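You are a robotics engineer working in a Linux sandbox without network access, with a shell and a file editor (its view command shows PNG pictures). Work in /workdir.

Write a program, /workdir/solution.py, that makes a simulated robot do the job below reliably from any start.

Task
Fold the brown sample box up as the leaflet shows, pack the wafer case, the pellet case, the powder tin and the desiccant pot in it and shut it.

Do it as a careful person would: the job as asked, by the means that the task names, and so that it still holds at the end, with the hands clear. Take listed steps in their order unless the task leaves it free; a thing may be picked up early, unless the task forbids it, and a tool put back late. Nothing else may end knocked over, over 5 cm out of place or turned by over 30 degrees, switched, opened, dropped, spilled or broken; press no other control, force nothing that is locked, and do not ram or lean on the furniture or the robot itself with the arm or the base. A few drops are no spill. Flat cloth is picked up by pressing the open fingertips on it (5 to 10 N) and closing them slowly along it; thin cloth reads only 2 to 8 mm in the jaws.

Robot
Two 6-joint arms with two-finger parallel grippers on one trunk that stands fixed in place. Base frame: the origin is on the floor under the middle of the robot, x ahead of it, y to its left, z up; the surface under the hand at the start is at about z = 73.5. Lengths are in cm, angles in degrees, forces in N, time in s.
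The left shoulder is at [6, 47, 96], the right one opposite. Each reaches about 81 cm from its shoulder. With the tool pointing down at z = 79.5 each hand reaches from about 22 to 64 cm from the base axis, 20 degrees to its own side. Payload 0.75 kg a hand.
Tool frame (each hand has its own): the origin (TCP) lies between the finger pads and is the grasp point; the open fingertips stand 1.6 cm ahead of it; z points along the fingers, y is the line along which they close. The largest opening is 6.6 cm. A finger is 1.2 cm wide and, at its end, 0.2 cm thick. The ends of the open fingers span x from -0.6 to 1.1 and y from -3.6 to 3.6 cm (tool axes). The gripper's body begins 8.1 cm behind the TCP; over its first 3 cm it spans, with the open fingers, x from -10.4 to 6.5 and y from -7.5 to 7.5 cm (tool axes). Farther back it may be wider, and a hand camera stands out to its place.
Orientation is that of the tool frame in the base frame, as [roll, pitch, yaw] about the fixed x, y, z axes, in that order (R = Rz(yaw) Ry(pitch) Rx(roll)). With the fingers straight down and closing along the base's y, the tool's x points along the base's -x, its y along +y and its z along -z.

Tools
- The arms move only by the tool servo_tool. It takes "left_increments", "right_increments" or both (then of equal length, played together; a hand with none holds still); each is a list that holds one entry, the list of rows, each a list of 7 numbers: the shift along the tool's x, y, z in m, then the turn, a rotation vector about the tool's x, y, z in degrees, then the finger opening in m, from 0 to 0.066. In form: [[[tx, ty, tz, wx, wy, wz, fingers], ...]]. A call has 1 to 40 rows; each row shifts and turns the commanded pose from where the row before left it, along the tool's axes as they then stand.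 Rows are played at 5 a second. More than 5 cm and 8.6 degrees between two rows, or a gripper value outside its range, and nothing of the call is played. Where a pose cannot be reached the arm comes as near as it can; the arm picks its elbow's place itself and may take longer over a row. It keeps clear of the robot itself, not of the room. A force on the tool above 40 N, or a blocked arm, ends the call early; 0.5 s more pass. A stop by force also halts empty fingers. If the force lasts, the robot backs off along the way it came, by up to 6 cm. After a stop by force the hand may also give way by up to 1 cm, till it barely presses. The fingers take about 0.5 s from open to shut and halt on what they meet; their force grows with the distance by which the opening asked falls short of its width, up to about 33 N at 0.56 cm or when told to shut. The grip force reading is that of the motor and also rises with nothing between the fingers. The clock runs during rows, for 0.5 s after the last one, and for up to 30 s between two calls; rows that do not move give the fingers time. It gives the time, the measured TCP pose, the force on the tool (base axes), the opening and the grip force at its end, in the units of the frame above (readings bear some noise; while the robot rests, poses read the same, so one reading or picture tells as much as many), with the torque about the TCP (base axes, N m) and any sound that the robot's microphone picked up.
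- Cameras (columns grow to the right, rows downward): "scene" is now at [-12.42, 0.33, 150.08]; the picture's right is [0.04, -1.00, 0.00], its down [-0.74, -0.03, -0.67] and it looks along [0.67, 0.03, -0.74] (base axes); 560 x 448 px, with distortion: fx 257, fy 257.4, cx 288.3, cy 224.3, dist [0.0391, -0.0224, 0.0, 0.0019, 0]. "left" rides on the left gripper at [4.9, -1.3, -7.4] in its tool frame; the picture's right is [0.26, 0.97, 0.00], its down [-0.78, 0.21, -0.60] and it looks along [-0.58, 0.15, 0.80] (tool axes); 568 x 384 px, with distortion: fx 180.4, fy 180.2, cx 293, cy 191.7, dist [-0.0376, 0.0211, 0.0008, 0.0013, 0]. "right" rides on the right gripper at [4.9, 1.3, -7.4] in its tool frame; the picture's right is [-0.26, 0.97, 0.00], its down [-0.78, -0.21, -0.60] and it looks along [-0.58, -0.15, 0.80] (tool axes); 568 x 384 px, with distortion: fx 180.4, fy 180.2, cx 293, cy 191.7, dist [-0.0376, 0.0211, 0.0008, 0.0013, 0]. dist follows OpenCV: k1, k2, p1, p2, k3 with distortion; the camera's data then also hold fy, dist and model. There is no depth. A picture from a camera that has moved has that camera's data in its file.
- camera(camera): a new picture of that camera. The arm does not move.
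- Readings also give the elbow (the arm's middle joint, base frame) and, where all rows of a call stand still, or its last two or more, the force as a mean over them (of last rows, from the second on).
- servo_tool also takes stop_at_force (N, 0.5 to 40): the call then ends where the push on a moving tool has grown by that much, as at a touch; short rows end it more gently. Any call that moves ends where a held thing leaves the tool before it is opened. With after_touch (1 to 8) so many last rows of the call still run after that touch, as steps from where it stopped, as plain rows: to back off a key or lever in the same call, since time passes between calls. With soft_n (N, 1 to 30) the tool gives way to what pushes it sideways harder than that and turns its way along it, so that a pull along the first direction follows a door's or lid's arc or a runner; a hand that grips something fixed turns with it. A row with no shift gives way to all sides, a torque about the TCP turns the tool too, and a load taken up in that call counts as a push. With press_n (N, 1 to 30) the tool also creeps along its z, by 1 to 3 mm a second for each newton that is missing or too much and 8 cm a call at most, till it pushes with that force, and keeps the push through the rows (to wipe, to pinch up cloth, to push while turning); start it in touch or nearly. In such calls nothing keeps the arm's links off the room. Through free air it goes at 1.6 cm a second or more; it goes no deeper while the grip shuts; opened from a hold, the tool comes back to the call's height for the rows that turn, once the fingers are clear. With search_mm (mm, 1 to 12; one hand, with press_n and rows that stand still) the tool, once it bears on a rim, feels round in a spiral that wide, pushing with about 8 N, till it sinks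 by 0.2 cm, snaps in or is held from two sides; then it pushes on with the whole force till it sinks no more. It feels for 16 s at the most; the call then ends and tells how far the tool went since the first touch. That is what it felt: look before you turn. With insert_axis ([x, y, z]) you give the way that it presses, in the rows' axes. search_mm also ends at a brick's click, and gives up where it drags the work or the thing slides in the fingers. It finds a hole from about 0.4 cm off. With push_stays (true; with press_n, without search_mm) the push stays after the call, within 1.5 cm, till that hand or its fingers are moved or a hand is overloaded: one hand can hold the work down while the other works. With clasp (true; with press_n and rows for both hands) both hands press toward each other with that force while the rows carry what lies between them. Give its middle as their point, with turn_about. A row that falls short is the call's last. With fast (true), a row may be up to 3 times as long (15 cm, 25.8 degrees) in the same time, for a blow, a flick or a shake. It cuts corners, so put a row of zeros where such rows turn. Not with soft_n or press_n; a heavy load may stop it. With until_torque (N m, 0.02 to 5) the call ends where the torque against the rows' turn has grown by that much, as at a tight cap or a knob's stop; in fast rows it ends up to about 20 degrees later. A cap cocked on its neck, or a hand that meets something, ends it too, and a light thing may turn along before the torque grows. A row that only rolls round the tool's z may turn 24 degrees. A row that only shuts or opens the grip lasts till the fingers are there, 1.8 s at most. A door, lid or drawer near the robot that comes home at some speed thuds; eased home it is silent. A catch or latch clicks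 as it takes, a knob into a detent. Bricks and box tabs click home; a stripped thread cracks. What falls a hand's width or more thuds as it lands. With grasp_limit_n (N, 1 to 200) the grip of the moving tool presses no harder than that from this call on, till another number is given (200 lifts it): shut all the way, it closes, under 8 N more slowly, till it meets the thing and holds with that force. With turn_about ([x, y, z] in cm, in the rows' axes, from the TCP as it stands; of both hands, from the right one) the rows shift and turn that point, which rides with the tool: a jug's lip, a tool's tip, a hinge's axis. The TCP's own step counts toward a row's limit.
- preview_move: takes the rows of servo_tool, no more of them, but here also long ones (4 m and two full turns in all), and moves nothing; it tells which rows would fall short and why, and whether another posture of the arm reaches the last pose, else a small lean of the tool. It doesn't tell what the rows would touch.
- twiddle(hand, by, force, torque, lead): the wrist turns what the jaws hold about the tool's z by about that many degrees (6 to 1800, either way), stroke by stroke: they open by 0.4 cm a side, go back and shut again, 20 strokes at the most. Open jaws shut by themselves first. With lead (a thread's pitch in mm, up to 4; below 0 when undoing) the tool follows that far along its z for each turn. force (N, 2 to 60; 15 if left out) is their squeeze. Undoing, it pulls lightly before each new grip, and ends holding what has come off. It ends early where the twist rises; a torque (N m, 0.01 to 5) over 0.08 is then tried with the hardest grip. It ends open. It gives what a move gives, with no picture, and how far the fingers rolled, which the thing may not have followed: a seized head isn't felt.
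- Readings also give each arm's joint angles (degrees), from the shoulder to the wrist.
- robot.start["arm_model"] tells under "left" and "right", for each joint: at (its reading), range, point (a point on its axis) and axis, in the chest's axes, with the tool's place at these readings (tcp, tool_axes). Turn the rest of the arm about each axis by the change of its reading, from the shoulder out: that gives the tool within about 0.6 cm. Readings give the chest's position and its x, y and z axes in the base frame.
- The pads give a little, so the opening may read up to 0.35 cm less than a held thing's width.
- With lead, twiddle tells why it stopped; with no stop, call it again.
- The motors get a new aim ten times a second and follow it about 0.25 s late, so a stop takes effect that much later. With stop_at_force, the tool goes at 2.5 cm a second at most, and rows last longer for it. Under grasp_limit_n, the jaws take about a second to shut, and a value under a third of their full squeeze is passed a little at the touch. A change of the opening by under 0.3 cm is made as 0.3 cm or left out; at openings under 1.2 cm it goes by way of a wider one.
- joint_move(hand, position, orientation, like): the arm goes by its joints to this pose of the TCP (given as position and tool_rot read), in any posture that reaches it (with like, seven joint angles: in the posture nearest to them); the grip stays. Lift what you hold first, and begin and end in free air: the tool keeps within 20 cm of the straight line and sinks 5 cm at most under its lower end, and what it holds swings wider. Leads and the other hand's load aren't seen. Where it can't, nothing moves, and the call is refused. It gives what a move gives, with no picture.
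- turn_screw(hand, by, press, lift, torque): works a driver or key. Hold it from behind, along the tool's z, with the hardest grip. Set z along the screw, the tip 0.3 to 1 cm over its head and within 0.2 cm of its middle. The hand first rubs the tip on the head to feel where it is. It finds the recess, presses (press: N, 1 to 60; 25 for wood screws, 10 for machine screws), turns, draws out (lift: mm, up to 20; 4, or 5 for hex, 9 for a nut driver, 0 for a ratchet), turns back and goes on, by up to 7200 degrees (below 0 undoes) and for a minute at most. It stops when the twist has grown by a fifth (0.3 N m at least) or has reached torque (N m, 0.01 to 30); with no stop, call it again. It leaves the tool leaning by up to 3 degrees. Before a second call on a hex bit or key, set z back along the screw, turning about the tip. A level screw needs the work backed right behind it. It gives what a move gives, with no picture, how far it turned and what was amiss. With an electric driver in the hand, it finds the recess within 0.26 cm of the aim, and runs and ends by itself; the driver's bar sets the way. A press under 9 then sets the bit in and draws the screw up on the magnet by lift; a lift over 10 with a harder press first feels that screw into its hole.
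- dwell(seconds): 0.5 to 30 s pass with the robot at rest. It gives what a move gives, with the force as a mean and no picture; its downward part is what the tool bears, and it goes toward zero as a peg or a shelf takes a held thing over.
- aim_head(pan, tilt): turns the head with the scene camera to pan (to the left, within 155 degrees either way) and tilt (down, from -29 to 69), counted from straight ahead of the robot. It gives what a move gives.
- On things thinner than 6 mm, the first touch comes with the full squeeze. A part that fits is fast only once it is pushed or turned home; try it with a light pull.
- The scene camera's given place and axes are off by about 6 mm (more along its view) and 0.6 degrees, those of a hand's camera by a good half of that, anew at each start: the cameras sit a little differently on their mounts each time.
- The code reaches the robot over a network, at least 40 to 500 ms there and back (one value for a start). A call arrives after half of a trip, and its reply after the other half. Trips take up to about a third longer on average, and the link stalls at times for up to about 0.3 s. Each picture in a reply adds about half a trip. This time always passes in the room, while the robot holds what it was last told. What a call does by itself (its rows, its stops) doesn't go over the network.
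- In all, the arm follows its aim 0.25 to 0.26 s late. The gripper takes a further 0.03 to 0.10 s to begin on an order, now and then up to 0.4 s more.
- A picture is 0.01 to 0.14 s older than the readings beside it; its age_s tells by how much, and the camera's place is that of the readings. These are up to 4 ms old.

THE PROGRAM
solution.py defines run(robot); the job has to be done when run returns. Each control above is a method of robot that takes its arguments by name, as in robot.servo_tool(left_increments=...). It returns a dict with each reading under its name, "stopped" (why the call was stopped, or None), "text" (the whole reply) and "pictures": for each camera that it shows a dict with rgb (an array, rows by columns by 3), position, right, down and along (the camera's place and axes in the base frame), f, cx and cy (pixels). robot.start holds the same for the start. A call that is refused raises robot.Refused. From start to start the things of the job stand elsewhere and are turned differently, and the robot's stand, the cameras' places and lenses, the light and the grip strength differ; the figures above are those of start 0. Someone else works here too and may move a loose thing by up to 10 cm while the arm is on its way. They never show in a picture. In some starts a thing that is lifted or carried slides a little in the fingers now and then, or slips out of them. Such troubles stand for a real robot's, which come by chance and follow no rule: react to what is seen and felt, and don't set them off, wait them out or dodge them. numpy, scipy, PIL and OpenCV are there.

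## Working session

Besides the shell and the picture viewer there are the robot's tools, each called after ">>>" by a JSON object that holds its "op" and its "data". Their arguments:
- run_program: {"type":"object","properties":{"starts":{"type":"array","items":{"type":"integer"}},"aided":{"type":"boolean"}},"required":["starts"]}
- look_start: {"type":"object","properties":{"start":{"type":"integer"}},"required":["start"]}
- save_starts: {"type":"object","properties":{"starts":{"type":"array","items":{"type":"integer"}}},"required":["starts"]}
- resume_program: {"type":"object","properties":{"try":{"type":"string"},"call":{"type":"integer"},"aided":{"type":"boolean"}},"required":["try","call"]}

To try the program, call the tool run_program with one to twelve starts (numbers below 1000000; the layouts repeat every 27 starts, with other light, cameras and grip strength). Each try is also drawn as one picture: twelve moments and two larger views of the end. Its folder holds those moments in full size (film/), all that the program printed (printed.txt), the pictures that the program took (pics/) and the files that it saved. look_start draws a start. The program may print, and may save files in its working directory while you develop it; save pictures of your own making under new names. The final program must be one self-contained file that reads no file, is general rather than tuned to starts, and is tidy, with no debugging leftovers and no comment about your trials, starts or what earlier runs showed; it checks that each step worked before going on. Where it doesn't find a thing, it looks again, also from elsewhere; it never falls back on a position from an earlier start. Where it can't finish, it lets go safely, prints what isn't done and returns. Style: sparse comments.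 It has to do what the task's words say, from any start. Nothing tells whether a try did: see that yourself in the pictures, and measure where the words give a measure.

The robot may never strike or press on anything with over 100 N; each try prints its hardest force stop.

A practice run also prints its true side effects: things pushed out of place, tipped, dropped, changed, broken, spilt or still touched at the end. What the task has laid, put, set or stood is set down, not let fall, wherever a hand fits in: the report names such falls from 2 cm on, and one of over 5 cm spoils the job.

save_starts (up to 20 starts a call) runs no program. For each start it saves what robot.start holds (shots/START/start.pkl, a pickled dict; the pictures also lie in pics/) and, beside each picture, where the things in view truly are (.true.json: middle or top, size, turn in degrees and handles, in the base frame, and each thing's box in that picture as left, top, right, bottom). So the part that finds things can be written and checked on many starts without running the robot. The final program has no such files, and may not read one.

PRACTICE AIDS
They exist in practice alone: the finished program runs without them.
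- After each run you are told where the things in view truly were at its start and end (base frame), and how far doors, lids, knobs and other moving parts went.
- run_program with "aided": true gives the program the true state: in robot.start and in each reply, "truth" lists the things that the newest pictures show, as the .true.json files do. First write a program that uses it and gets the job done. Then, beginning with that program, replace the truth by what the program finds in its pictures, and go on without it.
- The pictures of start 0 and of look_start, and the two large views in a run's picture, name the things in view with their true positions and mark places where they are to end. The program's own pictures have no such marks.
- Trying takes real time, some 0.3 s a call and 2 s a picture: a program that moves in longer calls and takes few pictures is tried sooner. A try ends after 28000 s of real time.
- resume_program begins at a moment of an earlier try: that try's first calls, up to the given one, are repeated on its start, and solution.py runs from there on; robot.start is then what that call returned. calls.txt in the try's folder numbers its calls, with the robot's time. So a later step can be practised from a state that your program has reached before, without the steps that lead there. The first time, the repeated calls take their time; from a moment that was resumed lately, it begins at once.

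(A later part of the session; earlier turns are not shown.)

```bash
cd /workdir && cat geo.py eye.py
```

```text
# ---------------------------------------------------------------- the box

CARD = .25


def panels():
    """Each panel's parent, crease (a point and the axis that folds it up) and outline in the flat blank.

    u runs across the blank, v from the front wall towards the lid."""
    def both(half):
        return half + [(-u, v) for u, v in half[::-1]]
    out = {'base': (None, None, None, both([(8.1, -7.68), (8.1, 7.63)]))}
    for name, parent, v, half in (('front', 'base', -7.68, [(8.22, -7.68), (8.22, -12.5)]),
                                  ('top', 'front', -12.5, [(7.91, -12.5), (7.87, -13.2)]),
                                  ('inner', 'top', -13.2, [(7.87, -13.2), (7.6, -17.8)]),
                                  ('back', 'base', 7.63, [(8.12, 7.63), (8.12, 12.4)]),
                                  ('lid', 'back', 12.4, [(7.88, 12.4), (7.88, 26.7)]),
                                  ('flap', 'lid', 26.7, [(7.25, 26.7), (6.05, 30.68)])):
        out[name] = (parent, (0, v), (np.sign(v), 0), both(half))
    for s, n in ((-1, 'near '), (1, 'far ')):
        for name, parent, point, axis, outline in (
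                ('side', 'base', (8.1, 0), (0, -s), [(8.1, -7.3), (12.95, -7.3), (12.95, 7.22), (8.1, 7.22)]),
                ('front ear', n + 'side', (0, -7.35), (-1, 0),
                 [(8.5, -7.35), (8.5, -13.37), (11.8, -13.37), (12.77, -11.35), (12.77, -7.35)]),
                ('back ear', n + 'side', (0, 7.3), (1, 0),
                 [(8.5, 7.3), (12.77, 7.3), (12.77, 10.75), (11.8, 12.8), (8.5, 12.8)]),
                ('wing', 'lid', (7.75, 0), (0, -s), [(7.8, 13.0), (8.7, 13.28), (9.75, 14.13), (10.65, 15.37),
                                                     (11.7, 17.4), (11.7, 24.5), (7.8, 26.03)])):
            out[n + name] = (parent, (s * point[0], point[1]), axis, [(s * u, v) for u, v in outline])
    return out


PANELS = panels()
CREASES = list(PANELS)[1:]


class Box:
    """Where the box is and how far its creases are folded. `lid` is 1 with the lid to the left, else -1."""

    def __init__(self, x, y, yaw, lid, angle=None):
        self.pose, self.lid = np.array([x, y, yaw], float), lid
        self.angle = dict(angle or dict.fromkeys(CREASES, 0.))

    @property
    def axes(self):
        return rz(self.pose[2]) * [1, self.lid, 1]

    def at(self, u, v, h=0.):
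        return np.array([*self.pose[:2], TABLE]) + self.axes @ [u, v, h]

    def frames(self, **angles):
        """For each panel, the axes and origin that take its part of the flat blank into the room."""
        out = {'base': (self.axes, self.at(0, 0, CARD / 2))}
        for name in CREASES:
            parent, point, axis, _ = PANELS[name]
            (R, origin), fold = out[parent], turn([*axis, 0], angles.get(name, self.angle[name]))
            out[name] = R @ fold, origin + R @ (np.eye(3) - fold) @ [*point, 0]
        return out

    def on(self, panel, points, **angles):
        """Where points (u, v, height over the card's middle) of the flat blank go with their panel."""
        R, origin = self.frames(**angles)[panel]
        return np.asarray(points, float) @ R.T + origin

    def corners(self):
        return np.vstack([np.array(PANELS[n][3]) @ R.T[:2] + origin for n, (R, origin) in self.frames().items()])

    def rim(self):
        R, origin = (np.array(a)[RIM_PANEL] for a in zip(*self.frames().values()))
        return np.einsum('nij,nj->ni', R, RIM) + origin

    def hides(self, eye, rays, panels=PANELS, **angles):
        """Which of the rays from `eye` meet one of the panels."""
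        hit, frames = np.zeros(len(rays), bool), self.frames(**angles)
        for name in panels:
            R, origin = frames[name]
            corners = np.array(PANELS[name][3]) @ R.T[:2] + origin - eye
            walls = np.cross(corners, np.roll(corners, 1, 0))
            hit |= (walls * np.sign(walls @ corners.mean(0))[:, None] @ rays.T > 0).all(0)
        return hit


def lineage(name):
    """The creases that carry a panel."""
    return [] if name == 'base' else [name] + lineage(PANELS[name][0])


def rim():
    """Points along the edges of all panels, the directions of those edges, and whose they are."""
    out = []
    for i, (_, _, _, outline) in enumerate(PANELS.values()):
        outline = np.c_[outline, np.zeros(len(outline))]
        for a, b in zip(outline, np.roll(outline, 1, 0)):
            length = np.linalg.norm(b - a)
            for s in np.linspace(.4, length - .4, int(length / .6)) if length > 1.2 else ():
                out.append((a + unit(b - a) * s, unit(b - a), outline.mean(0), i))
    return map(np.array, zip(*out))


RIM, RIM_ALONG, RIM_MIDDLE, RIM_PANEL = rim()
CARRIES = np.array([[crease in lineage(name) for crease in CREASES] for name in PANELS])


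# ---------------------------------------------------------------- seeing the box

class Head:
    """Carries the scene camera; its `error` is laid out like an arm's."""
    name, q = 'scene', None

    def __init__(self):
        self.error = np.zeros(18)

    def place(self, q, error=None):
        return np.zeros(3), np.eye(3)


class View:
    """A picture, sorted into card (1), bare surroundings (-1) and what the dark robot may hide (0)."""

    def __init__(self, picture, holder):
        self.holder, self.q = holder, holder.q
        self.lens = np.array([[picture['f'], 0, picture['cx']], [0, picture.get('fy', picture['f']), picture['cy']], [0, 0, 1.]])
        self.dist = np.array(picture.get('dist', [0] * 5), float)
        p, R = holder.place(self.q, np.zeros(18))
        axes = Rotation.from_matrix(np.array([picture[k] for k in ('right', 'down', 'along')]).T).as_matrix()
        self.mount = R.T @ (picture['position'] - p), R.T @ axes
        rgb = cv2.GaussianBlur(picture['rgb'].astype(np.float32), (0, 0), .7)
        bright = rgb[rgb.mean(2) >= .75 * np.percentile(rgb.mean(2), 92)] + 1
        warmth = bright[:, 0] / bright[:, 2]
        self.rgb = rgb / np.median(bright[warmth < 1.12 * np.percentile(warmth, 20)], 0)
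        red, blue = self.rgb[..., 0], self.rgb[..., 2]
        self.brown = red - blue
        card = (self.brown > .115 * (red + blue)) & (self.brown > .07)
        self.sort = np.where(card, 1., np.where(self.rgb.mean(2) > .5, -1., 0.)).astype(np.float32)
        self.aim()

    def pose(self, error):
        p, R = self.holder.place(self.q, error)
        return p + R @ (self.mount[0] + error[6:9]), R @ turn(error[9:12]) @ self.mount[1]

    def aim(self):
        self.eye, self.axes = self.pose(self.holder.error)

    def project(self, points):
        x, y, z = np.moveaxis((np.asarray(points) - self.eye) @ self.axes, -1, 0)
        x, y = (np.clip(a / np.maximum(z, 1e-3), -3, 3) for a in (x, y))
        k1, k2, p1, p2, k3 = self.dist
        r = x * x + y * y
        k = 1 + (k1 * r + k2 * r * r + k3 * r ** 3) * (r < 5)
        x, y = x * k + 2 * p1 * x * y + p2 * (r + 2 * x * x), y * k + 2 * p2 * x * y + p1 * (r + 2 * y * y)
        return np.stack([x, y], -1) * self.lens.diagonal()[:2] + self.lens[:2, 2]

    def rays(self, pixels):
        flat = cv2.undistortPoints(np.asarray(pixels, float).reshape(-1, 1, 2), self.lens, self.dist)[:, 0]
        return np.c_[flat, np.ones(len(flat))] @ self.axes.T

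    @staticmethod
    def sample(image, pixels):
        return cv2.remap(image, pixels.astype(np.float32), None, cv2.INTER_LINEAR)

    def plan(self, centre, half, scale):
        """The picture laid on the level plane through `centre`, and where each of its pixels lies."""
        x, y = np.meshgrid(*[np.arange(-h, h + scale / 2, scale) for h in half], indexing='ij')
        spots = np.stack([x, y, 0 * x], -1) + centre
        return self.sample(self.rgb, self.project(spots)), spots

    def grid(self, centre, radius=36):
        """Rays towards the surroundings of a point, and the signed area of card that each one sees."""
        scale = np.linalg.norm(centre - self.eye) / self.lens[0, 0]
        step = int(np.clip(.6 / scale, 2, 6))
        v, u = np.mgrid[:self.sort.shape[0]:step, :self.sort.shape[1]:step].reshape(2, -1)
        rays, sort = unit(self.rays(np.c_[u, v])), self.sort[v, u]
        near = (np.linalg.norm(np.cross(rays, centre - self.eye), axis=1) < radius) & (sort != 0)
        return rays[near], sort[near] * (step * scale) ** 2

    def outline(self, box, radius):
        """Compares the box's outline with the picture, within `radius` cm.

        Gives how far the edge lies outside each point (pixels), the weight of that, how it changes with
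        the box's pose and creases and with the camera's pose, and which points should have been seen."""
        frames = box.frames()
        R, origin = (np.array(a)[RIM_PANEL] for a in zip(*frames.values()))
        points, along, middle = (np.einsum('nij,nj->ni', R, a) for a in (RIM, RIM_ALONG, RIM_MIDDLE))
        out = unit(np.cross(points + origin - self.eye, along))
        out *= np.sign(np.sum(out * (points - middle), 1))[:, None]
        points += origin + R[:, :, 2] * CARD / 2 * np.sign(np.sum(out * R[:, :, 2], 1))[:, None]
        pixels = self.project(points)
        keep = ((pixels > 5) & (pixels < np.array(self.sort.shape[::-1]) - 6)).all(1)
        keep &= ~box.hides(self.eye, points + .15 * out - self.eye) & ~box.hides(self.eye, points + .6 * out - self.eye)
        if not keep.any():
            return None
        points, along, out, pixels, panel = (a[keep] for a in (points, along, out, pixels, RIM_PANEL))
        normal = unit((self.project(points + .01 * along) - pixels) @ [[0, 1], [-1, 0]])
        scale = np.sum((self.project(points + .01 * out) - pixels) * normal, 1) / .01
        normal, scale = normal * np.sign(scale)[:, None], np.abs(scale)
        span = np.maximum(radius * scale, 2)

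        steps = np.linspace(-1, 1, 41)
        line = pixels[:, None] + (span[:, None] * steps)[..., None] * normal[:, None]
        width = np.maximum(span / 20, 1)[:, None, None] * normal[:, None]
        drop = self.sample(self.brown, line - width) - self.sample(self.brown, line + width)
        inside, outside = (self.sample(self.sort, line + k * (width + 2 * normal[:, None])) for k in (-1, 1))
        drop *= (inside > .3) & (outside < -.3)
        best = (drop * (1 - .5 * steps ** 2)).argmax(1)
        drop = np.maximum(drop - .7 * drop[np.arange(len(best)), best, None], 0) * (np.abs(np.arange(41) - best[:, None]) < 12)
        found = drop.max(1) > .012
        offset = span * (drop @ steps) / (drop.sum(1) + 1e-9)
        weight = found / (1 + (offset / np.maximum(span / 3, 1)) ** 2) / (1 + (.15 * scale) ** 2 + (span / 4) ** 2)

        pull = out * scale[:, None]
        by_box = [pull[:, 0], pull[:, 1], np.radians(np.cross(points - box.at(0, 0), pull)[:, 2])]
        for name, carried in zip(CREASES, CARRIES[panel].T):
            (S, origin), (_, point, axis, _) = frames[name], PANELS[name]
            by_box.append(carried * np.radians(np.cross((points - origin) @ S - [*point, 0], pull @ S) @ [*axis, 0]))
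        by_camera = -np.c_[pull, np.radians(np.cross(points - self.eye, pull))]
        due = (inside[:, 20] != 0) & (outside[:, 20] != 0)
        return offset, weight, np.array(by_box).T, by_camera, due, found & (np.abs(offset) < 1 + .25 * scale)

    def sensitivity(self):
        """How the camera's place and axes change with the errors of what holds it."""
        poses = [self.pose(self.holder.error + step) for step in np.eye(18) * .01]
        return np.array([[*(eye - self.eye), *rotvec(axes @ self.axes.T)] for eye, axes in poses]).T / .01


class Eyes:
    """Follows the box in the pictures, and learns the errors of the arms and cameras from the flat blank."""

    DOUBT = np.tile([1, 1, 1, 3, 3, 3, .35, .35, .35, .35, .35, .35, .5, .5, .5, .4, .4, .4], (3, 1))
    DOUBT[2, 6:12] = .7
    JITTER = np.array([.05, .05, .05, .1, .1, .1, .4])

    def __init__(self, body):
        self.robot, self.head = body.robot, Head()
        self.holders = [*body.arms, self.head]
        self.knowledge = np.diag(self.DOUBT.ravel() ** -2)

    def take(self, *holders):
        return [View(self.robot.camera(camera=h.name)['pictures'][h.name], h) for h in holders]

    def fit(self, box, views, radii, loose=(), learn=False):
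        """Refines the box and its `loose` creases on its outline; gives the share that the pictures bear out."""
        n = 3 + len(CREASES)
        angles = np.array([box.angle[name] for name in CREASES])
        x = start = np.r_[box.pose, angles, np.ravel([h.error for h in self.holders])]
        doubt = np.where(angles == 0, 1e-3, [5 if name in loose else .5 for name in CREASES])
        prior = block_diag(np.diag(np.r_[5, 5, 10, doubt] ** -2), self.knowledge * (1 if learn else 1e6))
        for radius in radii:
            H, g, seen = prior.copy(), prior @ (start - x), np.zeros(2)
            for view in views:
                compared = view.outline(box, radius)
                if compared is None:
                    continue
                offset, weight, by_box, by_camera, due, met = compared
                A = np.zeros((len(offset), len(x) + 1))
                A[:, :n], A[:, -1] = by_box, offset
                if learn:
                    first = n + 18 * self.holders.index(view.holder)
                    A[:, first:first + 18] = by_camera @ view.sensitivity()
                C = np.c_[by_camera, np.ones(len(offset))] * self.JITTER
                WA, WC = A.T * weight, C.T * weight
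                M = WA @ A - WA @ C @ np.linalg.solve(WC @ C + np.eye(7), WC @ A)
                H, g, seen = H + M[:-1, :-1], g + M[:-1, -1], seen + [(due & met).sum(), due.sum()]
            x = x + np.linalg.solve(H, g)
            box.pose = x[:3]
            box.angle.update(zip(CREASES, np.where(angles == 0, 0, x[3:n])))
            if learn:
                for holder, error in zip(self.holders, x[n:].reshape(3, 18)):
                    holder.error = error
                for view in views:
                    view.aim()
        if learn:
            self.knowledge = np.linalg.inv(np.linalg.inv(H)[n:, n:])
        return seen[0] / (seen[1] + 20)

    def sight_fingers(self, arm, views):
        """Refines a hand camera's mount from the ends of the open fingers, which are dark in all pictures."""
        view, light = views[0], np.max([v.rgb.mean(2) for v in views], 0)
        p, R = arm.place(view.q)
        x, z = np.meshgrid(np.arange(-.9, 1.6, .03), np.arange(-.5, 3.5, .03))
        for y in -3.3, 3.3:
            dark = view.sample(light, view.project(p + np.stack([x, 0 * x + y, z], -1) @ R.T)) < .5
            end = z[dark].max(initial=0)
            if not .3 < end < 3.3:
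                continue
            seen = np.array([x[dark & (z > end - .5)].mean(), y, end])
            ray = seen - R.T @ (view.eye - p)
            across = np.eye(3) - np.outer(unit(ray), unit(ray))
            H, first = np.zeros((3, 54)), 18 * self.holders.index(arm) + 6
            H[:, first:first + 6] = across @ np.c_[np.eye(3), np.radians(np.cross(np.eye(3), ray)).T] / .04
            self.knowledge = self.knowledge + H.T @ H
            change = np.linalg.solve(self.knowledge, H.T @ across @ (TIP + [0, y, 0] - seen) / .04)
            for holder, error in zip(self.holders, change.reshape(3, 18)):
                holder.error = holder.error + error
            view.aim()
            p, R = arm.place(view.q)

    def choose(self, box, views, states):
        """Folds the box to whichever of these states, or its present one, covers the card in the pictures best."""
        states = [{name: box.angle[name] for name in states[0]}] + states
        moving = [n for n in PANELS if set(states[0]) & set(lineage(n))]
        score = np.r_[2., np.zeros(len(states) - 1)]
        for view in views:
            rays, area = view.grid(box.at(0, 0))
            free = ~box.hides(view.eye, rays, set(PANELS) - set(moving))
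            rays, area = rays[free], area[free]
            score += [area @ box.hides(view.eye, rays, moving, **state) for state in states]
        box.angle.update(states[score.argmax()])

    def follow(self, box, views, doubts=(), least=.55):
        """Brings the box up to date if it is about where it was; each doubt lists states that creases may be in."""
        new, loose = Box(*box.pose, box.lid, box.angle), [name for states in doubts for name in states[0]]
        self.fit(new, views, (3, 2, 1.2), loose)
        for radii in (2, 1.2, .7), (1.2, .7, .4, .25):
            new.angle = dict(box.angle)
            for states in doubts:
                self.choose(new, views, states)
            share = self.fit(new, views, radii, loose)
        if share > least:
            box.pose, box.angle = new.pose, new.angle
        return share > least

    def search(self, view, angle=None, lids=(1, -1)):
        """Finds the box anywhere on the table in a scene picture."""
        rays, area = view.grid(np.array([45., 0, TABLE]), 62)
        spots = view.eye + rays * ((TABLE - view.eye[2]) / rays[:, 2:])
        count, labels, stats, _ = cv2.connectedComponentsWithStats((view.sort > 0).astype(np.uint8))
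        pixel = view.project(spots).round().astype(int)
        blob = labels[pixel[:, 1], pixel[:, 0]] * (spots[:, 0] < 72)
        middle = spots[blob == 1 + np.bincount(blob, minlength=count + 1)[1:].argmax()].mean(0)

        def guess(yaw, lid):
            box = Box(*middle[:2], yaw, lid, angle)
            box.pose[:2] += (middle - spots[box.hides(view.eye, rays)].mean(0))[:2]
            return box

        def overlap(box):
            return area @ box.hides(view.eye, rays)
        boxes = [max((guess(yaw, lid) for yaw in range(-90, 90, 8)), key=overlap) for lid in lids]
        for box in boxes:
            self.fit(box, [view], (3, 2, 1.2, .8))
        return max(boxes, key=overlap)


# ---------------------------------------------------------------- seeing the things to pack

# Length, width (none if round), height, and the top's lightness, redness and greenness with their leeway.
THINGS = {'pellet case': (4.8, 3.6, 1.8, (.62, -.5, -.08), (.35, .32, .2)),
          'desiccant pot': (3.6, None, 2., (.8, .55, -.06), (.35, .36, .14)),
          'wafer case': (4.6, 4.6, 1.8, (.42, 0, 0), (.28, .14, .1)),
          'powder tin': (4.4, None, 2., (.95, 0, 0), (.25, .12, .08))}
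LABEL = np.array([.95, 0, 0])


def find_thing(view, box, name, centre, half, avoid=(), scale=.1):
    """The best match for a thing's top within `half` cm of `centre`: how good it is, its place and its turn."""
    length, width, height, colour, leeway = THINGS[name]
    image, spots = view.plan([*centre[:2], TABLE + height], np.add(half, 6), scale)
    x, y = np.meshgrid(*[np.arange(-round(6 / scale), round(6 / scale) + 1) * scale] * 2, indexing='ij')
    radius = np.hypot(x, y)

    def mean(values, zone):
        return cv2.filter2D(values.astype(np.float32), -1, zone / zone.sum())
    grads = [cv2.Sobel(image, -1, dy, dx) / 8 / scale for dx, dy in ((1, 0), (0, 1))]
    xx, yy, xy = (np.sum(a * b, 2) for a, b in ((grads[0],) * 2, (grads[1],) * 2, grads))
    field = np.array([xx - yy, 2 * xy]) / (xx + yy + .06 ** 2)
    tint = image @ np.array([[1 / 3, 1, -.5], [1 / 3, 0, 1], [1 / 3, -1, -.5]], np.float32)
    card = box.hides(view.eye, spots.reshape(-1, 3) - view.eye).reshape(spots.shape[:2])
    clutter = (tint[..., 1] > .07) & (mean(card, radius < 1.2) < .01)
    trust = 1 / (1 + (mean(clutter, np.abs(radius - 4.7) < 1.2) / .22) ** 2)
    trust *= np.interp(np.linalg.norm(spots[..., :2], axis=2), (79, 88), (1, .5))
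    trust *= (np.abs(spots[..., :2] - centre[:2]) <= half).all(2)
    for spot in avoid:
        trust *= np.linalg.norm(spots[..., :2] - spot[:2], axis=2) > 3.3

    def misfit(zone, expected):
        return np.sum(((mean(tint, zone) - expected) / leeway) ** 4, 2)
    label = misfit(radius < .9, .8 * LABEL + .2 * np.array(colour))
    best = 0., None, 0.
    for yaw in range(0, 90 if width == length else 180, round(50 * scale)) if width else [0]:
        if width:
            a, b = np.abs(x * cos(yaw) + y * sin(yaw)) - length / 2, np.abs(y * cos(yaw) - x * sin(yaw)) - width / 2
            depth, normal = -np.maximum(a, b), yaw + 90 * (b > a)
        else:
            depth, normal = length / 2 - radius, atan2(y, x)
        edge = np.exp(-(depth / (1.1 * scale)) ** 2)
        shape = sum(cv2.filter2D(f, -1, edge * k(2 * normal) / edge.sum()) for f, k in zip(field, (cos, sin)))
        score = trust * shape / (1 + (label + misfit(np.abs(depth - .4) < .2, colour)) / 2)
        at = np.unravel_index(score.argmax(), score.shape)
        if score[at] > best[0]:
            best = score[at], spots[at], yaw
    return best


def bare_table(view):
    """Spots on the table, how far the bare top reaches around each, and the x of the table's near edge."""
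    image, spots = view.plan([45, 0, TABLE], (27, 72), .5)
    bare = (image.mean(2) > .72) & (np.ptp(image, axis=2) < .13)
    room = cv2.distanceTransform(np.pad(bare, 1).astype(np.uint8), cv2.DIST_L2, 5)[1:-1, 1:-1] * .5
    edge = np.percentile(spots[(room > 1.2).argmax(0), 0, 0][np.abs(spots[0, :, 1]) < 45], 30) - 1.2
    return spots.reshape(-1, 3), room.ravel(), edge
```

```bash
cd /workdir && cat dev2.py mk2.py ed.py f2.sh r.sh sl.sh; ls; ls tries 2>/dev/null | tail -20
```

```text
# ---- dev helpers
import pickle,os,base64,time,traceback
np.set_printoptions(precision=2, suppress=True, linewidth=200)
STD = ('time','left_','right_','chest','head pan','left joints','right joints')
TRUTH={}; STATE=dict(n=0,t=0,local=False,J=None)
def say(*a):
    with open('log.txt','a') as f: print(*a,file=f)
def short(n): return n.replace('near ','n').replace('far ','f').replace('front ear','FE').replace('back ear','BE').replace('side','S').replace('wing','W')
def true_angles():
    lid=STATE['J'].box.lid; out={}
    for n in CREASES:
        w=n.split(); k=' '.join(w[1:]) if len(w)>1 else n
        r='brown sample box '+((('left ','right ')[(w[0]=='far')==(lid>0)]) if len(w)>1 else '')+{'front':'front wall','top':'wall top','inner':'inner wall','back':'back wall','flap':'lid flap','wing':'lid wing'}.get(k,k)
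        if r in TRUTH: out[n]=TRUTH[r]['now']
    return out
def grab(o):
    for t in o.get('truth') or []: TRUTH[t['name']]=dict(t,t=STATE['n'])
_call=Body.call
def call(self,control,**k):
    STATE['n']+=1; o=_call(self,control,**k); grab(o); STATE['t']=o['time']
    ex=' | '.join(l for l in o['text'].split('\n') if l.strip() and not l.startswith(STD+('stops so far',)))[:170]
    if ex and control!='joint_move': say('#',STATE['n'],o['time'],ex)
    for a in self.arms:
        if a.name+'_increments' in k:
            p,R=a.aimed(); b=STATE['J'].box
            say(' .',STATE['n'],'%.1f'%o['time'],a.name[0],'aim',(p-b.at(0,0))@b.axes if b else p,'err',(a.tip()-p)@(b.axes if b else np.eye(3)),'push',a.push.round(0),'F',a.force.round(0),'gap',a.opening,a.grip,'z',*['%.2f'%(a.tip(TIP+[0,y*a.opening/2,0])[2]-TABLE) for y in(-1,1)])
    if STATE['J'].box and TRUTH:
        A=true_angles(); L=STATE.get('A',{}); ch=['%s=%.0f'%(short(n),a) for n,a in A.items() if abs(a-L.get(n,0))>2.5]
        if ch: say(' :',STATE['n'],*ch); STATE['A']={**L,**{n:a for n,a in A.items() if abs(a-L.get(n,0))>2.5}}
    return o
Body.call=call
def _take(self,*holders):
    out=[]
    for h in holders:
        STATE['n']+=1; o=self.robot.camera(camera=h.name); out.append(View(o['pictures'][h.name],h)); grab(o); b=STATE['J'].box
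        if not STATE['local']:
            with open('views.pkl','ab') as f: pickle.dump(dict(name=h.name,n=STATE['n'],q=h.q,error=h.error,truth=list(TRUTH.values()),gap=getattr(h,'opening',0),box=b and (b.pose,b.lid,dict(b.angle)),doubts=STATE['J'].doubts),f)
    return out
Eyes.take=_take
_fit=Eyes.fit
def fit(self,*a,**k): STATE['share']=s=_fit(self,*a,**k); return s
Eyes.fit=fit
_follow=Eyes.follow
def follow(self,box,views,*a,**k):
    ok=_follow(self,box,views,*a,**k); t=TRUTH.get('brown sample box'); J=STATE['J']
    if t and J.box:
        A=true_angles(); d=box.pose-[*t['centre'][:2],t['yaw']]; d[2]=(d[2]+90)%180-90
        say('LOOK',STATE['n'],len(views),'%.2f'%STATE['share'],box.pose.round(1),'d',d.round(1),*['%s=%.0f/%.0f'%(short(n),box.angle[n],A[n]) for n in A if abs(box.angle[n]-A[n])>4 or any(n in s[0] for s in J.doubts)])
    else: say('LOOK',STATE['n'],len(views),'%.2f'%STATE['share'],box.pose.round(1),*['%s=%.0f'%(short(n),box.angle[n]) for n in CREASES if any(n in s[0] for s in J.doubts)])
    return ok
Eyes.follow=follow
_find=find_thing
def find_thing(view,box,name,*a,**k):
    s,p,yaw=r=_find(view,box,name,*a,**k); t=TRUTH.get(name)
    say('FIND' if view.q is not None else ' find',STATE['n'],name[:3],'%.2f'%s,p if p is None else p[:2].round(1),*(['d',(p-t['centre']).round(1)] if t and p is not None else []))
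    return r
def logged(name):
    f=getattr(Job,name)
    def g(self,*a,**k):
        say('STEP',name,*[x for x in a if isinstance(x,(str,int))],'call',STATE['n'],'t',STATE['t'])
        try: r=f(self,*a,**k)
        except Failed as e: say('FAIL',name,str(e)[:110]); raise
        if r is False: say('FAIL',name,'check')
        return r
    g.__name__=name; setattr(Job,name,g)
for n in'calibrate pinch_up make_room fold_side fold_ears lock_front fold_wing fold_lid_flap tuck_ears pack park raise_back shut_lid regroup'.split(): logged(n)
_until=Job.until
def until(self,step,*a):
    k=(step.__name__,*a)
    if STATE.get('skip') and k!=STATE['skip']: return True
    STATE['skip']=None
    if STOP and k==STOP: raise SystemExit
    if not STATE['local']:
        with open('stages.pkl','ab') as f: pickle.dump(dict(stage=k,n=STATE['n'],arms=[vars(x) for x in self.body.arms],clicks=self.body.clicks,head=self.eyes.head.error,box=self.box and vars(self.box),
            job={x:v for x,v in vars(self).items() if x in('doubts','edge','spots','yaws','packed','mistaken')},table=getattr(self,'table',None) and self.table[1].astype(np.float16),truth=TRUTH,tilt=self.robot.start.get('head pan, tilt')),f)
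    return _until(self,step,*a)
Job.until=until
def run(robot):
    STATE['local']=robot.local is True; J=STATE['J']=Job(robot); grab(robot.start)
    k=int(abs(robot.start['left_position'][0])*100)%3; PINCHES[:]=PINCHES[k:]+PINCHES[:k]
    if STATE['local']:
        def cheated(name,state):
            f=getattr(Job,name)
            def g(self,*a):
                if name!='roll_front': f(self,*a)
                else: self.move((self.fore,[Way(self.box.at(3.5,-7.33,12),self.along(self.fore,0),3)]))
                for k,v in state.items(): robot.cheat(k,v)
                robot.plastic()
            setattr(Job,name,g)
        def sf(self,arm,started,*where):
            self.pinch_up(arm,*PINCHES[0],*where); self.part()
            for k,v in started.items(): robot.cheat(k,v)
            robot.plastic(); self.look(started); return True
        Job.start_flap=sf
        cheated('roll_front',{'near side':90,'far side':90,'near front ear':90,'far front ear':90,'front':90,'top':90,'inner':90})
    if RESUME:
        import zlib; st=pickle.loads(zlib.decompress(base64.b64decode(RESUME))); STATE.update(skip=st['stage'],n=st['n']); TRUTH.update(st['truth'])
        for a,v in zip(J.body.arms,st['arms']): vars(a).update(v)
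        J.body.clicks=st['clicks']; J.eyes.head.error=st['head']; vars(J).update(st['job']); b=st['box']; J.box=Box(*b['pose'],b['lid'],b['angle']); J.fore,J.aft=(J.body.right,J.body.left)[::J.box.lid]
        x,y=np.meshgrid(np.arange(-27,27.1,.5)+45,np.arange(-72,72.1,.5),indexing='ij'); J.table=(np.stack([x,y,0*x+TABLE],-1).reshape(-1,3),st['table'],J.edge)
    try: J.run()
    except SystemExit: pass
    except Exception: say('CRASH',traceback.format_exc()[-900:]); print('CRASH')
    if J.box and TRUTH: say('END',STATE['t'],*['%s=%.0f'%(short(n),a) for n,a in true_angles().items()],*['%s%s'%(n[:3],((np.array(TRUTH[n]['centre'])-J.box.at(0,0))@J.box.axes).round(1)) for n in THINGS if n in TRUTH])
"""mk2.py [RUN STAGE] ; env STOP=stage ; 'clean' builds without dev"""
import sys,pickle,base64,glob,py_compile,os,zlib
src=''.join(open('/workdir/'+f).read() for f in('core.py','geo.py','eye.py','job.py')); res=None
def key(s): return tuple(int(x) if x.lstrip('-').isdigit() else x for x in s.split(',')) if s else None
if len(sys.argv)>2:
    run=glob.glob('/workdir/runs/'+sys.argv[1]+'*')[0]
    with open(run+'/stages.pkl','rb') as f:
        while True:
            st=pickle.load(f)
            if st['stage']==key(sys.argv[2]): break
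    res=base64.b64encode(zlib.compress(pickle.dumps(st))); print('resume',run,'call',st['n'])
if sys.argv[1:]!=['clean']: src+=open('/workdir/dev2.py').read()+'\nRESUME=%r\nSTOP=%r\n'%(res,key(os.environ.get('STOP')))
if os.environ.get('X'): src+=open('/workdir/'+os.environ['X']).read()
open('/workdir/solution.py','w').write(src); py_compile.compile('/workdir/solution.py',doraise=True)
def sub(f,a,b,n=1):
    s=open(f).read(); assert s.count(a)==n,(f,a,s.count(a)); open(f,'w').write(s.replace(a,b))
def cut(f,a,b,new):
    """replace from the start of a up to (not including) b"""
    s=open(f).read(); assert s.count(a)==1,(a,s.count(a)); i=s.index(a); j=s.index(b,i); open(f,'w').write(s[:i]+new+s[j:])
#!/bin/bash
# f2.sh RUN from to [arm]
./r.sh $1 $2 $3 170 | grep -aE "^ :|LOOK|^#| ${4:-r} aim" | sed 's/^ *//; s/ z [-0-9. ]*$//; s/push \[[^]]*\] //; s/^\([0-9]*\) [0-9.]* [lr] aim/\1/; s/: the force on the tool.*/ FORCE/; s/: the held thing.*/ LEFT/' | cut -c1-125 | tr '\n' '~' | sed 's/~: [0-9]*/ =>/g' | tr '~' '\n'
#!/bin/bash
# r.sh RUN from to : log lines by call number
awk -v a=$2 -v b=$3 '{n=($1=="STEP")?$(NF-2):$2; if(n+0>=a&&n+0<=b&&$0!~/^# [0-9.]+ [0-9.]+ stops so far[^|]*$/)print}' runs/$1*/log.txt | sed 's/  */ /g; s/\[ /[/g; s/ \]/]/g; s/\. / /g; s/\.\]/]/g' | cut -c1-${4:-135}
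#!/bin/bash
# sl.sh FILE [pattern] [width]
grep -aE "${2:-^(STEP|FAIL|END|CRASH|#|Trace)}" $1 | sed 's/  */ /g; s/\[ /[/g; s/ \]/]/g' | cut -c1-${3:-130}
__pycache__
armfit.py
ba.pkl
ba.py
cal1.pkl
cal1.py
cal2.py
calib.pkl
calib2.pkl
cam.py
core.py
core_ctx6.py
core_ctx7.py
dev.py
dev0.py
dev2.py
dev_ctx6.py
e.py
ed.py
exp1.py
exp10.py
exp11.py
exp12.py
exp2.py
exp3.py
exp4.py
exp5.py
exp6.py
exp7.py
exp8.py
exp9.py
eye.py
eye_ctx7.py
eye_ctx8.py
f.sh
f2.sh
feas.py
fit0.py
fold.py
fold_ctx6.py
fr1.py
fr2.py
geo.py
gf.sh
grid.py
job.py
job0.py
job_ctx8.py
job_ctx9.py
kin.py
kin0.py
lay.py
lg.sh
lib.py
lib0.py
mk.py
mk.sh
mk2.py
mock.py
mosaic.py
pics
pin.py
plot.py
pv.py
pv2.py
r.sh
rch.py
runs
sh4.py
shape.py
sheet.py
shots
sim.py
sim2.py
sl.sh
solution.py
start0
stiff.py
t1.py
t2.py
t3.py
t4.py
t5.py
t6.py
t7.py
tr.sh
two.sh
v
x1.py
x2.py
x3.py
```

```bash
cd /workdir && ls runs | tail -12; ./sl.sh runs/042_start66*/log.txt '^(STEP|FAIL|END|CRASH|#)' 170 | tail -50
```

```text
039_start58
039_start66
039_start75
039_start79
040_start66
041_start54
042_start54
042_start58
042_start66
042_start75
042_start77
042_start79
STEP calibrate call 0 t 0
STEP make_room call 30 t 28.2
STEP fold_side -1 call 36 t 37.3
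STEP pinch_up 15 22 37 call 48 t 57.4
STEP fold_side 1 call 75 t 111.0
STEP pinch_up 15 22 37 call 81 t 121.2
FAIL pinch_up check
STEP pinch_up 9 21 37 call 95 t 144.6
STEP fold_ears back call 122 t 197.2
STEP fold_ears front call 132 t 226.2
STEP lock_front call 144 t 264.6
STEP pinch_up 15 22 42 call 144 t 264.6
# 176 326.9 stopped in row 2 (right hand): the held thing left the tool; the commanded pose is now the measured one
FAIL lock_front stopped in row 2 (right hand): the held thing left the tool; the commanded pose is now the measured one
STEP regroup call 176 t 326.9
# 177 328.4 stopped in row 1 (right hand): the held thing left the tool; the commanded pose is now the measured one
FAIL regroup stopped in row 1 (right hand): the held thing left the tool; the commanded pose is now the measured one
STEP regroup call 177 t 328.4
STEP make_room call 178 t 331.0
STEP lock_front call 186 t 342.9
# 195 365.4 stopped in row 3 (right hand): the force on the tool passed its limit at 40 N (the readings are from after the stop); the commanded pose is now the measured o
FAIL lock_front stopped in row 3 (right hand): the force on the tool passed its limit at 40 N (the readings are from after the
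STEP regroup call 195 t 365.4
STEP make_room call 196 t 368.1
STEP lock_front call 204 t 380.0
# 213 401.6 stopped in row 3 (right hand): the force on the tool passed its limit at 40 N (the readings are from after the stop); the commanded pose is now the measured o
FAIL lock_front stopped in row 3 (right hand): the force on the tool passed its limit at 40 N (the readings are from after the
STEP regroup call 213 t 401.6
STEP make_room call 214 t 404.0
STEP lock_front call 222 t 415.5
# 231 436.8 stopped in row 3 (right hand): the force on the tool passed its limit at 40 N (the readings are from after the stop); the commanded pose is now the measured o
FAIL lock_front stopped in row 3 (right hand): the force on the tool passed its limit at 40 N (the readings are from after the
STEP regroup call 231 t 436.8
STEP make_room call 232 t 439.4
STEP lock_front call 240 t 451.1
# 249 472.2 stopped in row 3 (right hand): the force on the tool passed its limit at 40 N (the readings are from after the stop); the commanded pose is now the measured o
FAIL lock_front stopped in row 3 (right hand): the force on the tool passed its limit at 40 N (the readings are from after the
STEP regroup call 249 t 472.2
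STEP make_room call 250 t 474.8
STEP lock_front call 258 t 486.7
# 267 509.9 stopped in row 3 (right hand): the force on the tool passed its limit at 40 N (the readings are from after the stop); the commanded pose is now the measured o
FAIL lock_front stopped in row 3 (right hand): the force on the tool passed its limit at 40 N (the readings are from after the
END 518.3 front=53 top=44 inner=50 back=-0 lid=0 flap=0 nS=76 nFE=79 nBE=81 nW=0 fS=75 fFE=80 fBE=78 fW=0 pel[-4.7 42.7 0.9] des[18.3 -18.9 1.] waf[-11.4 35.8 0.9] pow[6.
```

```bash
cd /workdir && ./sl.sh runs/042_start77*/log.txt '^(STEP|FAIL|END|CRASH|#)' 150 | tail -48
```

```text
STEP calibrate call 0 t 0
STEP make_room call 30 t 36.7
STEP park desiccant pot call 34 t 46.4
STEP fold_side -1 call 44 t 68.3
STEP pinch_up 9 21 37 call 50 t 79.9
STEP fold_side 1 call 77 t 141.6
STEP pinch_up 9 21 37 call 83 t 153.5
STEP fold_ears back call 112 t 217.3
STEP fold_ears front call 122 t 248.9
STEP lock_front call 134 t 291.0
STEP pinch_up 9 21 42 call 134 t 291.0
STEP lock_front call 180 t 387.8
# 189 414.6 stopped in row 3 (right hand): the force on the tool passed its limit at 40 N (the readings are from after the stop); the commanded pose i
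FAIL lock_front stopped in row 3 (right hand): the force on the tool passed its limit at 40 N (the readings are from after the
STEP regroup call 189 t 414.6
STEP make_room call 190 t 417.5
STEP lock_front call 198 t 430.3
# 207 456.7 stopped in row 3 (right hand): the force on the tool passed its limit at 40 N (the readings are from after the stop); the commanded pose i
FAIL lock_front stopped in row 3 (right hand): the force on the tool passed its limit at 40 N (the readings are from after the
STEP regroup call 207 t 456.7
STEP make_room call 208 t 459.5
STEP lock_front call 216 t 472.5
# 227 516.4 stopped in row 4 (right hand): the force on the tool passed its limit at 44 N (the readings are from after the stop); the commanded pose i
# 229 520.6 stopped in row 5 (right hand): the force on the tool passed its limit at 43 N (the readings are from after the stop); the commanded pose i
STEP lock_front call 240 t 538.0
STEP fold_wing 1 call 258 t 582.3
STEP pinch_up 9 21 37 call 276 t 619.8
STEP fold_wing -1 call 303 t 679.3
STEP pinch_up 9 21 37 call 309 t 691.8
STEP fold_lid_flap call 336 t 752.8
STEP pinch_up 9 21 37 call 336 t 752.8
STEP tuck_ears call 363 t 803.2
# 376 833.5 heard: click, click
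STEP pack wafer case call 384 t 853.4
STEP pack pellet case call 395 t 880.7
STEP pack powder tin call 406 t 908.4
STEP pack desiccant pot call 417 t 932.1
STEP raise_back call 432 t 961.3
STEP shut_lid call 445 t 1001.8
END 1043.4 front=90 top=90 inner=91 back=87 lid=93 flap=85 nS=89 nFE=90 nBE=89 nW=92 fS=89 fFE=90 fBE=89 fW=91 pel[3.3 5.1 1.2] des[3.6 -1.5 1.3] waf[
```

```bash
cd /workdir && ./f2.sh 042_start77 150 260 r
```

```text
LOOK 150 3 0.93 [41.4 -6.1 -8.7] d [-0.5 -0.4 -0.7] front=-0/-0 top=2/8 inner=6/-1 nS=76/77 nFE=88/79 fS=77/75
151 [3.5 -19 10] err [-0.09 -0.14 -0.07] F [1 -0 3] gap 6.14 0.1
153 [3.5 -17.27 1.96] err [-0.19 -0.17 -0.24] F [-4 -1 2] gap 3.95 0.1
154 [3.5 -6.07 8.9] err [0.2 -0.36 -0.06] F [-5 -6 2] gap 6.59 1.4 => front=72 top=17 inner=4 nFE=84 fFE=83 => nS=91 nFE=89
156 [3.5 -3.02 8.07] err [-0.35 0.06 -0.09] F [-6 -7 8] gap 6.58 0.0 => front=91 top=48 inner=10 fFE=104
157 [3.5 -2.65 6.59] err [-0.27 0.02 -0.04] F [-4 -2 15] gap 6.46 0.1 => top=88 fS=92 fFE=112
158 [3.5 -18 10] err [0.09 0.04 -0.05] F [7 3 -4] gap 6.58 0.0 => front=49 top=45 inner=2 fS=75 fFE=80
LOOK 161 3 0.83 [41.7 -6 -8.5] d [-0.4 -0.2 -1.5] front=46/49 top=42/45 inner=23/2 nS=74/91 fS=77/75
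162 [3.5 -19 7] err [-0.13 -0.02 -0.06] F [1 1 2] gap 6.58 0.0
163 [3.5 -6.6 4.85] err [0.09 -0.33 -0.19] F [-5 -5 4] gap 5.95 0.1 => front=91 top=66 inner=5 fS=79 fFE=111
164 [3.5 -6.6 3.67] err [0.06 -0.41 -0.14] F [-5 -5 7] gap 5.98 0.5 => top=89 inner=9 fS=92
165 [3.5 -6.8 3.07] err [0.16 0.01 0.85] F [-8 -4 18] gap 4.99 0.8 => inner=12
166 [3.5 -6.68 2.25] err [0.15 0.39 1.6] F [-11 -5 23] gap 3.54 9.9 => top=71 inner=41 fFE=107
167 [3.5 -7.33 1.3] err [0.25 0.19 0.7] F [-7 -7 9] gap 1.98 7.4 => top=97 inner=62 fFE=90
168 [3.5 -7.33 1.7] err [0.26 0.24 0.43] F [-1 -2 -3] gap 1.87 27.6 => top=93 inner=67
169 [3.5 -7.33 0.8] err [0.25 0.28 1.02] F [-5 -6 31] gap 1.92 15.1
170 [3.5 -7.33 1.7] err [0.32 0.17 0.25] F [2 -0 -5] gap 1.81 27.6 => top=89 inner=73
171 [3.5 -7.33 0.8] err [0.35 0.26 0.89] F [-4 -5 32] gap 1.86 15.8 => fS=89
172 [3.5 -7.33 1.7] err [0.32 0.04 0.16] F [-0 -2 -5] gap 1.47 22.0 => top=77 inner=92
173 [3.5 -7.33 0.8] err [0.28 0.13 0.32] F [-0 -2 24] gap 1.52 14.4 => inner=95
174 [3.5 -7.33 8] err [-0.32 -0.01 -0.53] F [-1 2 -6] gap 3.04 0.0 => front=51 top=52 inner=52 fS=78 fFE=82
175 [0.09 -12 12] err [-0.08 -0.02 -0.31] F [6 4 -2] gap 3.04 0.1 => nS=78 nFE=80
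177 [0.09 -12 12] err [-0.2 -0.03 -0.23] F [4 4 -2] gap 3.04 0.1
LOOK 180 3 0.94 [41.6 -6.2 -8.6] d [-0.6 -0.4 -0.6] front=51/51 top=45/52 inner=61/52 nS=78/78 nFE=88/80 fS=79/77
181 [3.5 -19 10] err [-0.1 -0.08 -0.47] F [0 1 2] gap 3.04 0.0 => nS=75 => nS=91 nFE=88
184 [3.5 -19 7] err [-0.37 -0.07 -0.38] F [1 1 2] gap 3.04 0.1
185 [3.5 -6.62 2.62] err [0.23 -0.1 0.46] F [-9 -7 16] gap 6.16 2.2 => front=89 fS=92 fFE=137
186 [3.5 -7.56 1.66] err [0.32 0.54 1.76] F [-13 -7 30] gap 6.18 3.2
187 [3.5 -7.75 1.88] err [0.28 1.08 2.16] F [-10 -3 28] gap 5.14 3.1
188 [3.5 -6.81 2.14] err [0.25 0.7 2.24] F [-12 -6 32] gap 3.81 16.1 => top=40 inner=64 nFE=94
# 189 414.6 stopped in row 3 (right hand) FORCE
189 [3.5 -7.33 1.3] err [0.4 1.26 3.28] F [-1 -2 2] gap 3.86 4.1 => top=47 inner=57 nFE=90 fFE=133
190 [3.76 -6.47 11.57] err [-0.13 0.12 -0.02] F [-0 1 -4] gap 5.36 0.1 => front=52 inner=53 nS=77 nFE=80 fS=75 fFE=80
191 [-3.39 -41.78 22.5] err [-0.13 -0.04 0.19] F [5 -0 -0] gap 6.56 0.1
LOOK 194 1 0.92 [42.4 -5.7 -9.1] d [-0.5 -0.4 -1.1] front=51/52 top=45/48 inner=60/53 nS=78/77 nFE=88/80 fS=78/75
195 [-0.46 -12 12] err [-0.09 -0.13 -0.43] F [-5 -3 1] gap 6.56 0.1
LOOK 198 3 0.93 [42.4 -5.7 -9.2] d [-0.5 -0.4 -1.2] front=52/52 top=43/48 inner=59/53 nS=76/77 nFE=88/80 fS=78/75
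199 [3.5 -19 10] err [-0.01 -0.12 -0.17] F [0 1 3] gap 6.56 0.2 => nS=91 nFE=88
202 [3.5 -19 7] err [-0.09 -0.13 -0.24] F [1 0 2] gap 6.56 0.0
203 [3.5 -6.59 2.72] err [0.09 -0.05 0.32] F [-9 -7 16] gap 6.1 2.2 => front=88 top=51 fS=92 fFE=136
204 [3.5 -7.49 1.74] err [0.25 0.6 1.7] F [-14 -9 29] gap 6.1 2.7
205 [3.5 -7.67 1.94] err [0.17 1.17 2.11] F [-10 -4 28] gap 5.12 3.1
206 [3.5 -6.73 2.2] err [0.21 0.69 2.16] F [-14 -8 31] gap 3.78 14.8 => top=39 inner=65 nFE=94
# 207 456.7 stopped in row 3 (right hand) FORCE
207 [3.5 -7.33 1.3] err [0.43 1.34 3.32] F [0 -1 2] gap 3.9 5.7 => top=48 inner=57 nFE=90 fFE=130
208 [3.75 -6.38 11.61] err [-0.01 0.23 0.02] F [1 0 -4] gap 5.44 0.0 => front=52 inner=53 nS=77 nFE=80 fS=75 fFE=81
209 [-3.63 -42.4 22.5] err [-0.19 0.26 0.09] F [5 0 0] gap 6.59 0.1
LOOK 212 1 0.92 [42.8 -5.3 -9.7] d [-0.7 -0.4 -0.7] front=52/52 top=44/49 inner=59/53 nS=76/77 nFE=88/80 fS=77/75
213 [-0.81 -12 12] err [0.01 -0.13 -0.23] F [-4 -4 1] gap 6.59 0.0
LOOK 216 3 0.95 [42.9 -5.3 -9.7] d [-0.6 -0.4 -0.7] front=53/52 top=43/49 inner=60/53 nS=77/77 nFE=88/80 fS=78/75
217 [3.5 -19 10] err [-0.13 -0.18 -0.15] F [1 0 2] gap 6.59 0.0 => nS=90 nFE=88
220 [3.5 -19 7] err [-0 -0.21 -0.28] F [1 1 2] gap 6.59 0.0
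221 [3.5 -6.61 2.67] err [0.31 0.01 0.46] F [-9 -6 16] gap 6.1 2.5 => front=90 top=51 fS=92 fFE=137
222 [3.5 -7.52 1.7] err [0.35 0.68 1.75] F [-12 -7 31] gap 6.11 2.5
223 [3.5 -7.71 1.91] err [0.26 1.19 2.14] F [-8 -2 27] gap 5.15 4.1
224 [3.5 -6.77 2.18] err [0.35 0.8 2.28] F [-15 -8 31] gap 3.66 12.7 => top=43 inner=60
225 [3.5 -7.33 1.3] err [0.34 1.43 3.17] F [-16 -15 34] gap 3.54 24.9 => top=33 inner=71 nFE=115
226 [3.5 -7.33 1.7] err [0.47 1.32 2.67] F [-5 -4 19] gap 3.14 27.9 => top=8 inner=101 nFE=111 fFE=122
# 227 516.4 stopped in row 4 (right hand) FORCE
227 [3.5 -7.33 0.8] err [0.52 1.24 3.61] F [-2 -2 -0] gap 3.86 4.3 => front=87 top=41 inner=70 nFE=89 fFE=117
228 [3.5 -7.33 1.7] err [1.15 1.42 3.02] F [-1 -4 27] gap 1.86 28.1 => front=91 top=11 inner=103 nFE=108 fFE=113
# 229 520.6 stopped in row 5 (right hand) FORCE
229 [3.5 -7.33 0.8] err [1.19 1.38 3.74] F [-1 -2 0] gap 2.56 3.3 => front=87 top=44 inner=73 nFE=90 fFE=106
230 [3.5 -7.33 1.7] err [1.56 1.12 2.76] F [7 2 8] gap 0.86 24.1 => front=90 top=50 inner=119 fS=87 fFE=90
231 [3.5 -7.33 0.8] err [0.27 0.41 0.03] F [8 5 14] gap 1.01 10.4 => top=76 inner=105
232 [3.5 -7.33 8] err [0.14 0.38 0.44] F [1 1 -4] gap 3.02 0.1
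233 [-0.91 -12 12] err [0.28 0.35 0.55] F [6 5 -2] gap 3.02 0.0
235 [-0.91 -12 12] err [0.13 0.21 0.58] F [5 4 -2] gap 3.02 0.1
LOOK 240 3 0.97 [43.8 -5.2 -9.3] d [-0.6 -0.5 -1.3] front=89/90 top=88/75 inner=92/104 nS=89/90 fS=89/88 fFE=82/90
241 [3.5 -19 10] err [-0.07 -0.37 -0.1] F [0 0 2] gap 3.02 0.0 => back=4 => back=0
244 [3.5 -7.33 3] err [-0.15 -0.13 -0.37] F [1 0 3] gap 2.62 0.0
245 [3.5 -7.33 1.3] err [-0.53 0.04 -0.45] F [-2 -3 3] gap 1.82 0.0
246 [3.5 -7.33 1.7] err [-0.46 0.03 -0.62] F [8 6 -8] gap 0.83 28.3
247 [3.5 -7.33 0.8] err [-0.55 0.08 -0.68] F [3 2 21] gap 0.86 12.5
248 [3.5 -7.33 1.7] err [-0.51 -0.02 -1.08] F [2 2 -11] gap 0.83 28.4
249 [3.5 -7.33 0.8] err [-0.58 -0.06 -0.72] F [-2 -3 22] gap 0.86 15.1
250 [3.5 -7.33 1.7] err [-0.57 -0 -1.08] F [5 4 -10] gap 0.83 28.2
251 [3.5 -7.33 0.8] err [-0.62 -0.1 -0.72] F [1 -0 21] gap 0.86 14.7
252 [3.5 -7.33 8] err [-0.18 -0.31 -0.91] F [1 1 -4] gap 2.98 0.1
253 [-1.86 -12 12] err [0.08 -0.06 -0.45] F [6 4 -3] gap 2.98 0.0
255 [-1.86 -12 12] err [-0.11 -0.15 -0.51] F [5 3 -2] gap 2.98 0.0
LOOK 258 3 0.96 [43.8 -5.3 -9.4] d [-0.6 -0.5 -1.4] front=89/90 top=87/75 inner=92/104 nS=90/91 fS=89/88 fFE=82/90
259 [-1.6 -1 0.35] err [-0.33 -0.33 -0.21] F [-7 -7 17] gap 0.0 21.6
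260 [-2.28 -8.9 0.14] err [0.04 -0.04 0.02] F [4 6 10] gap 0.0 21.9
```

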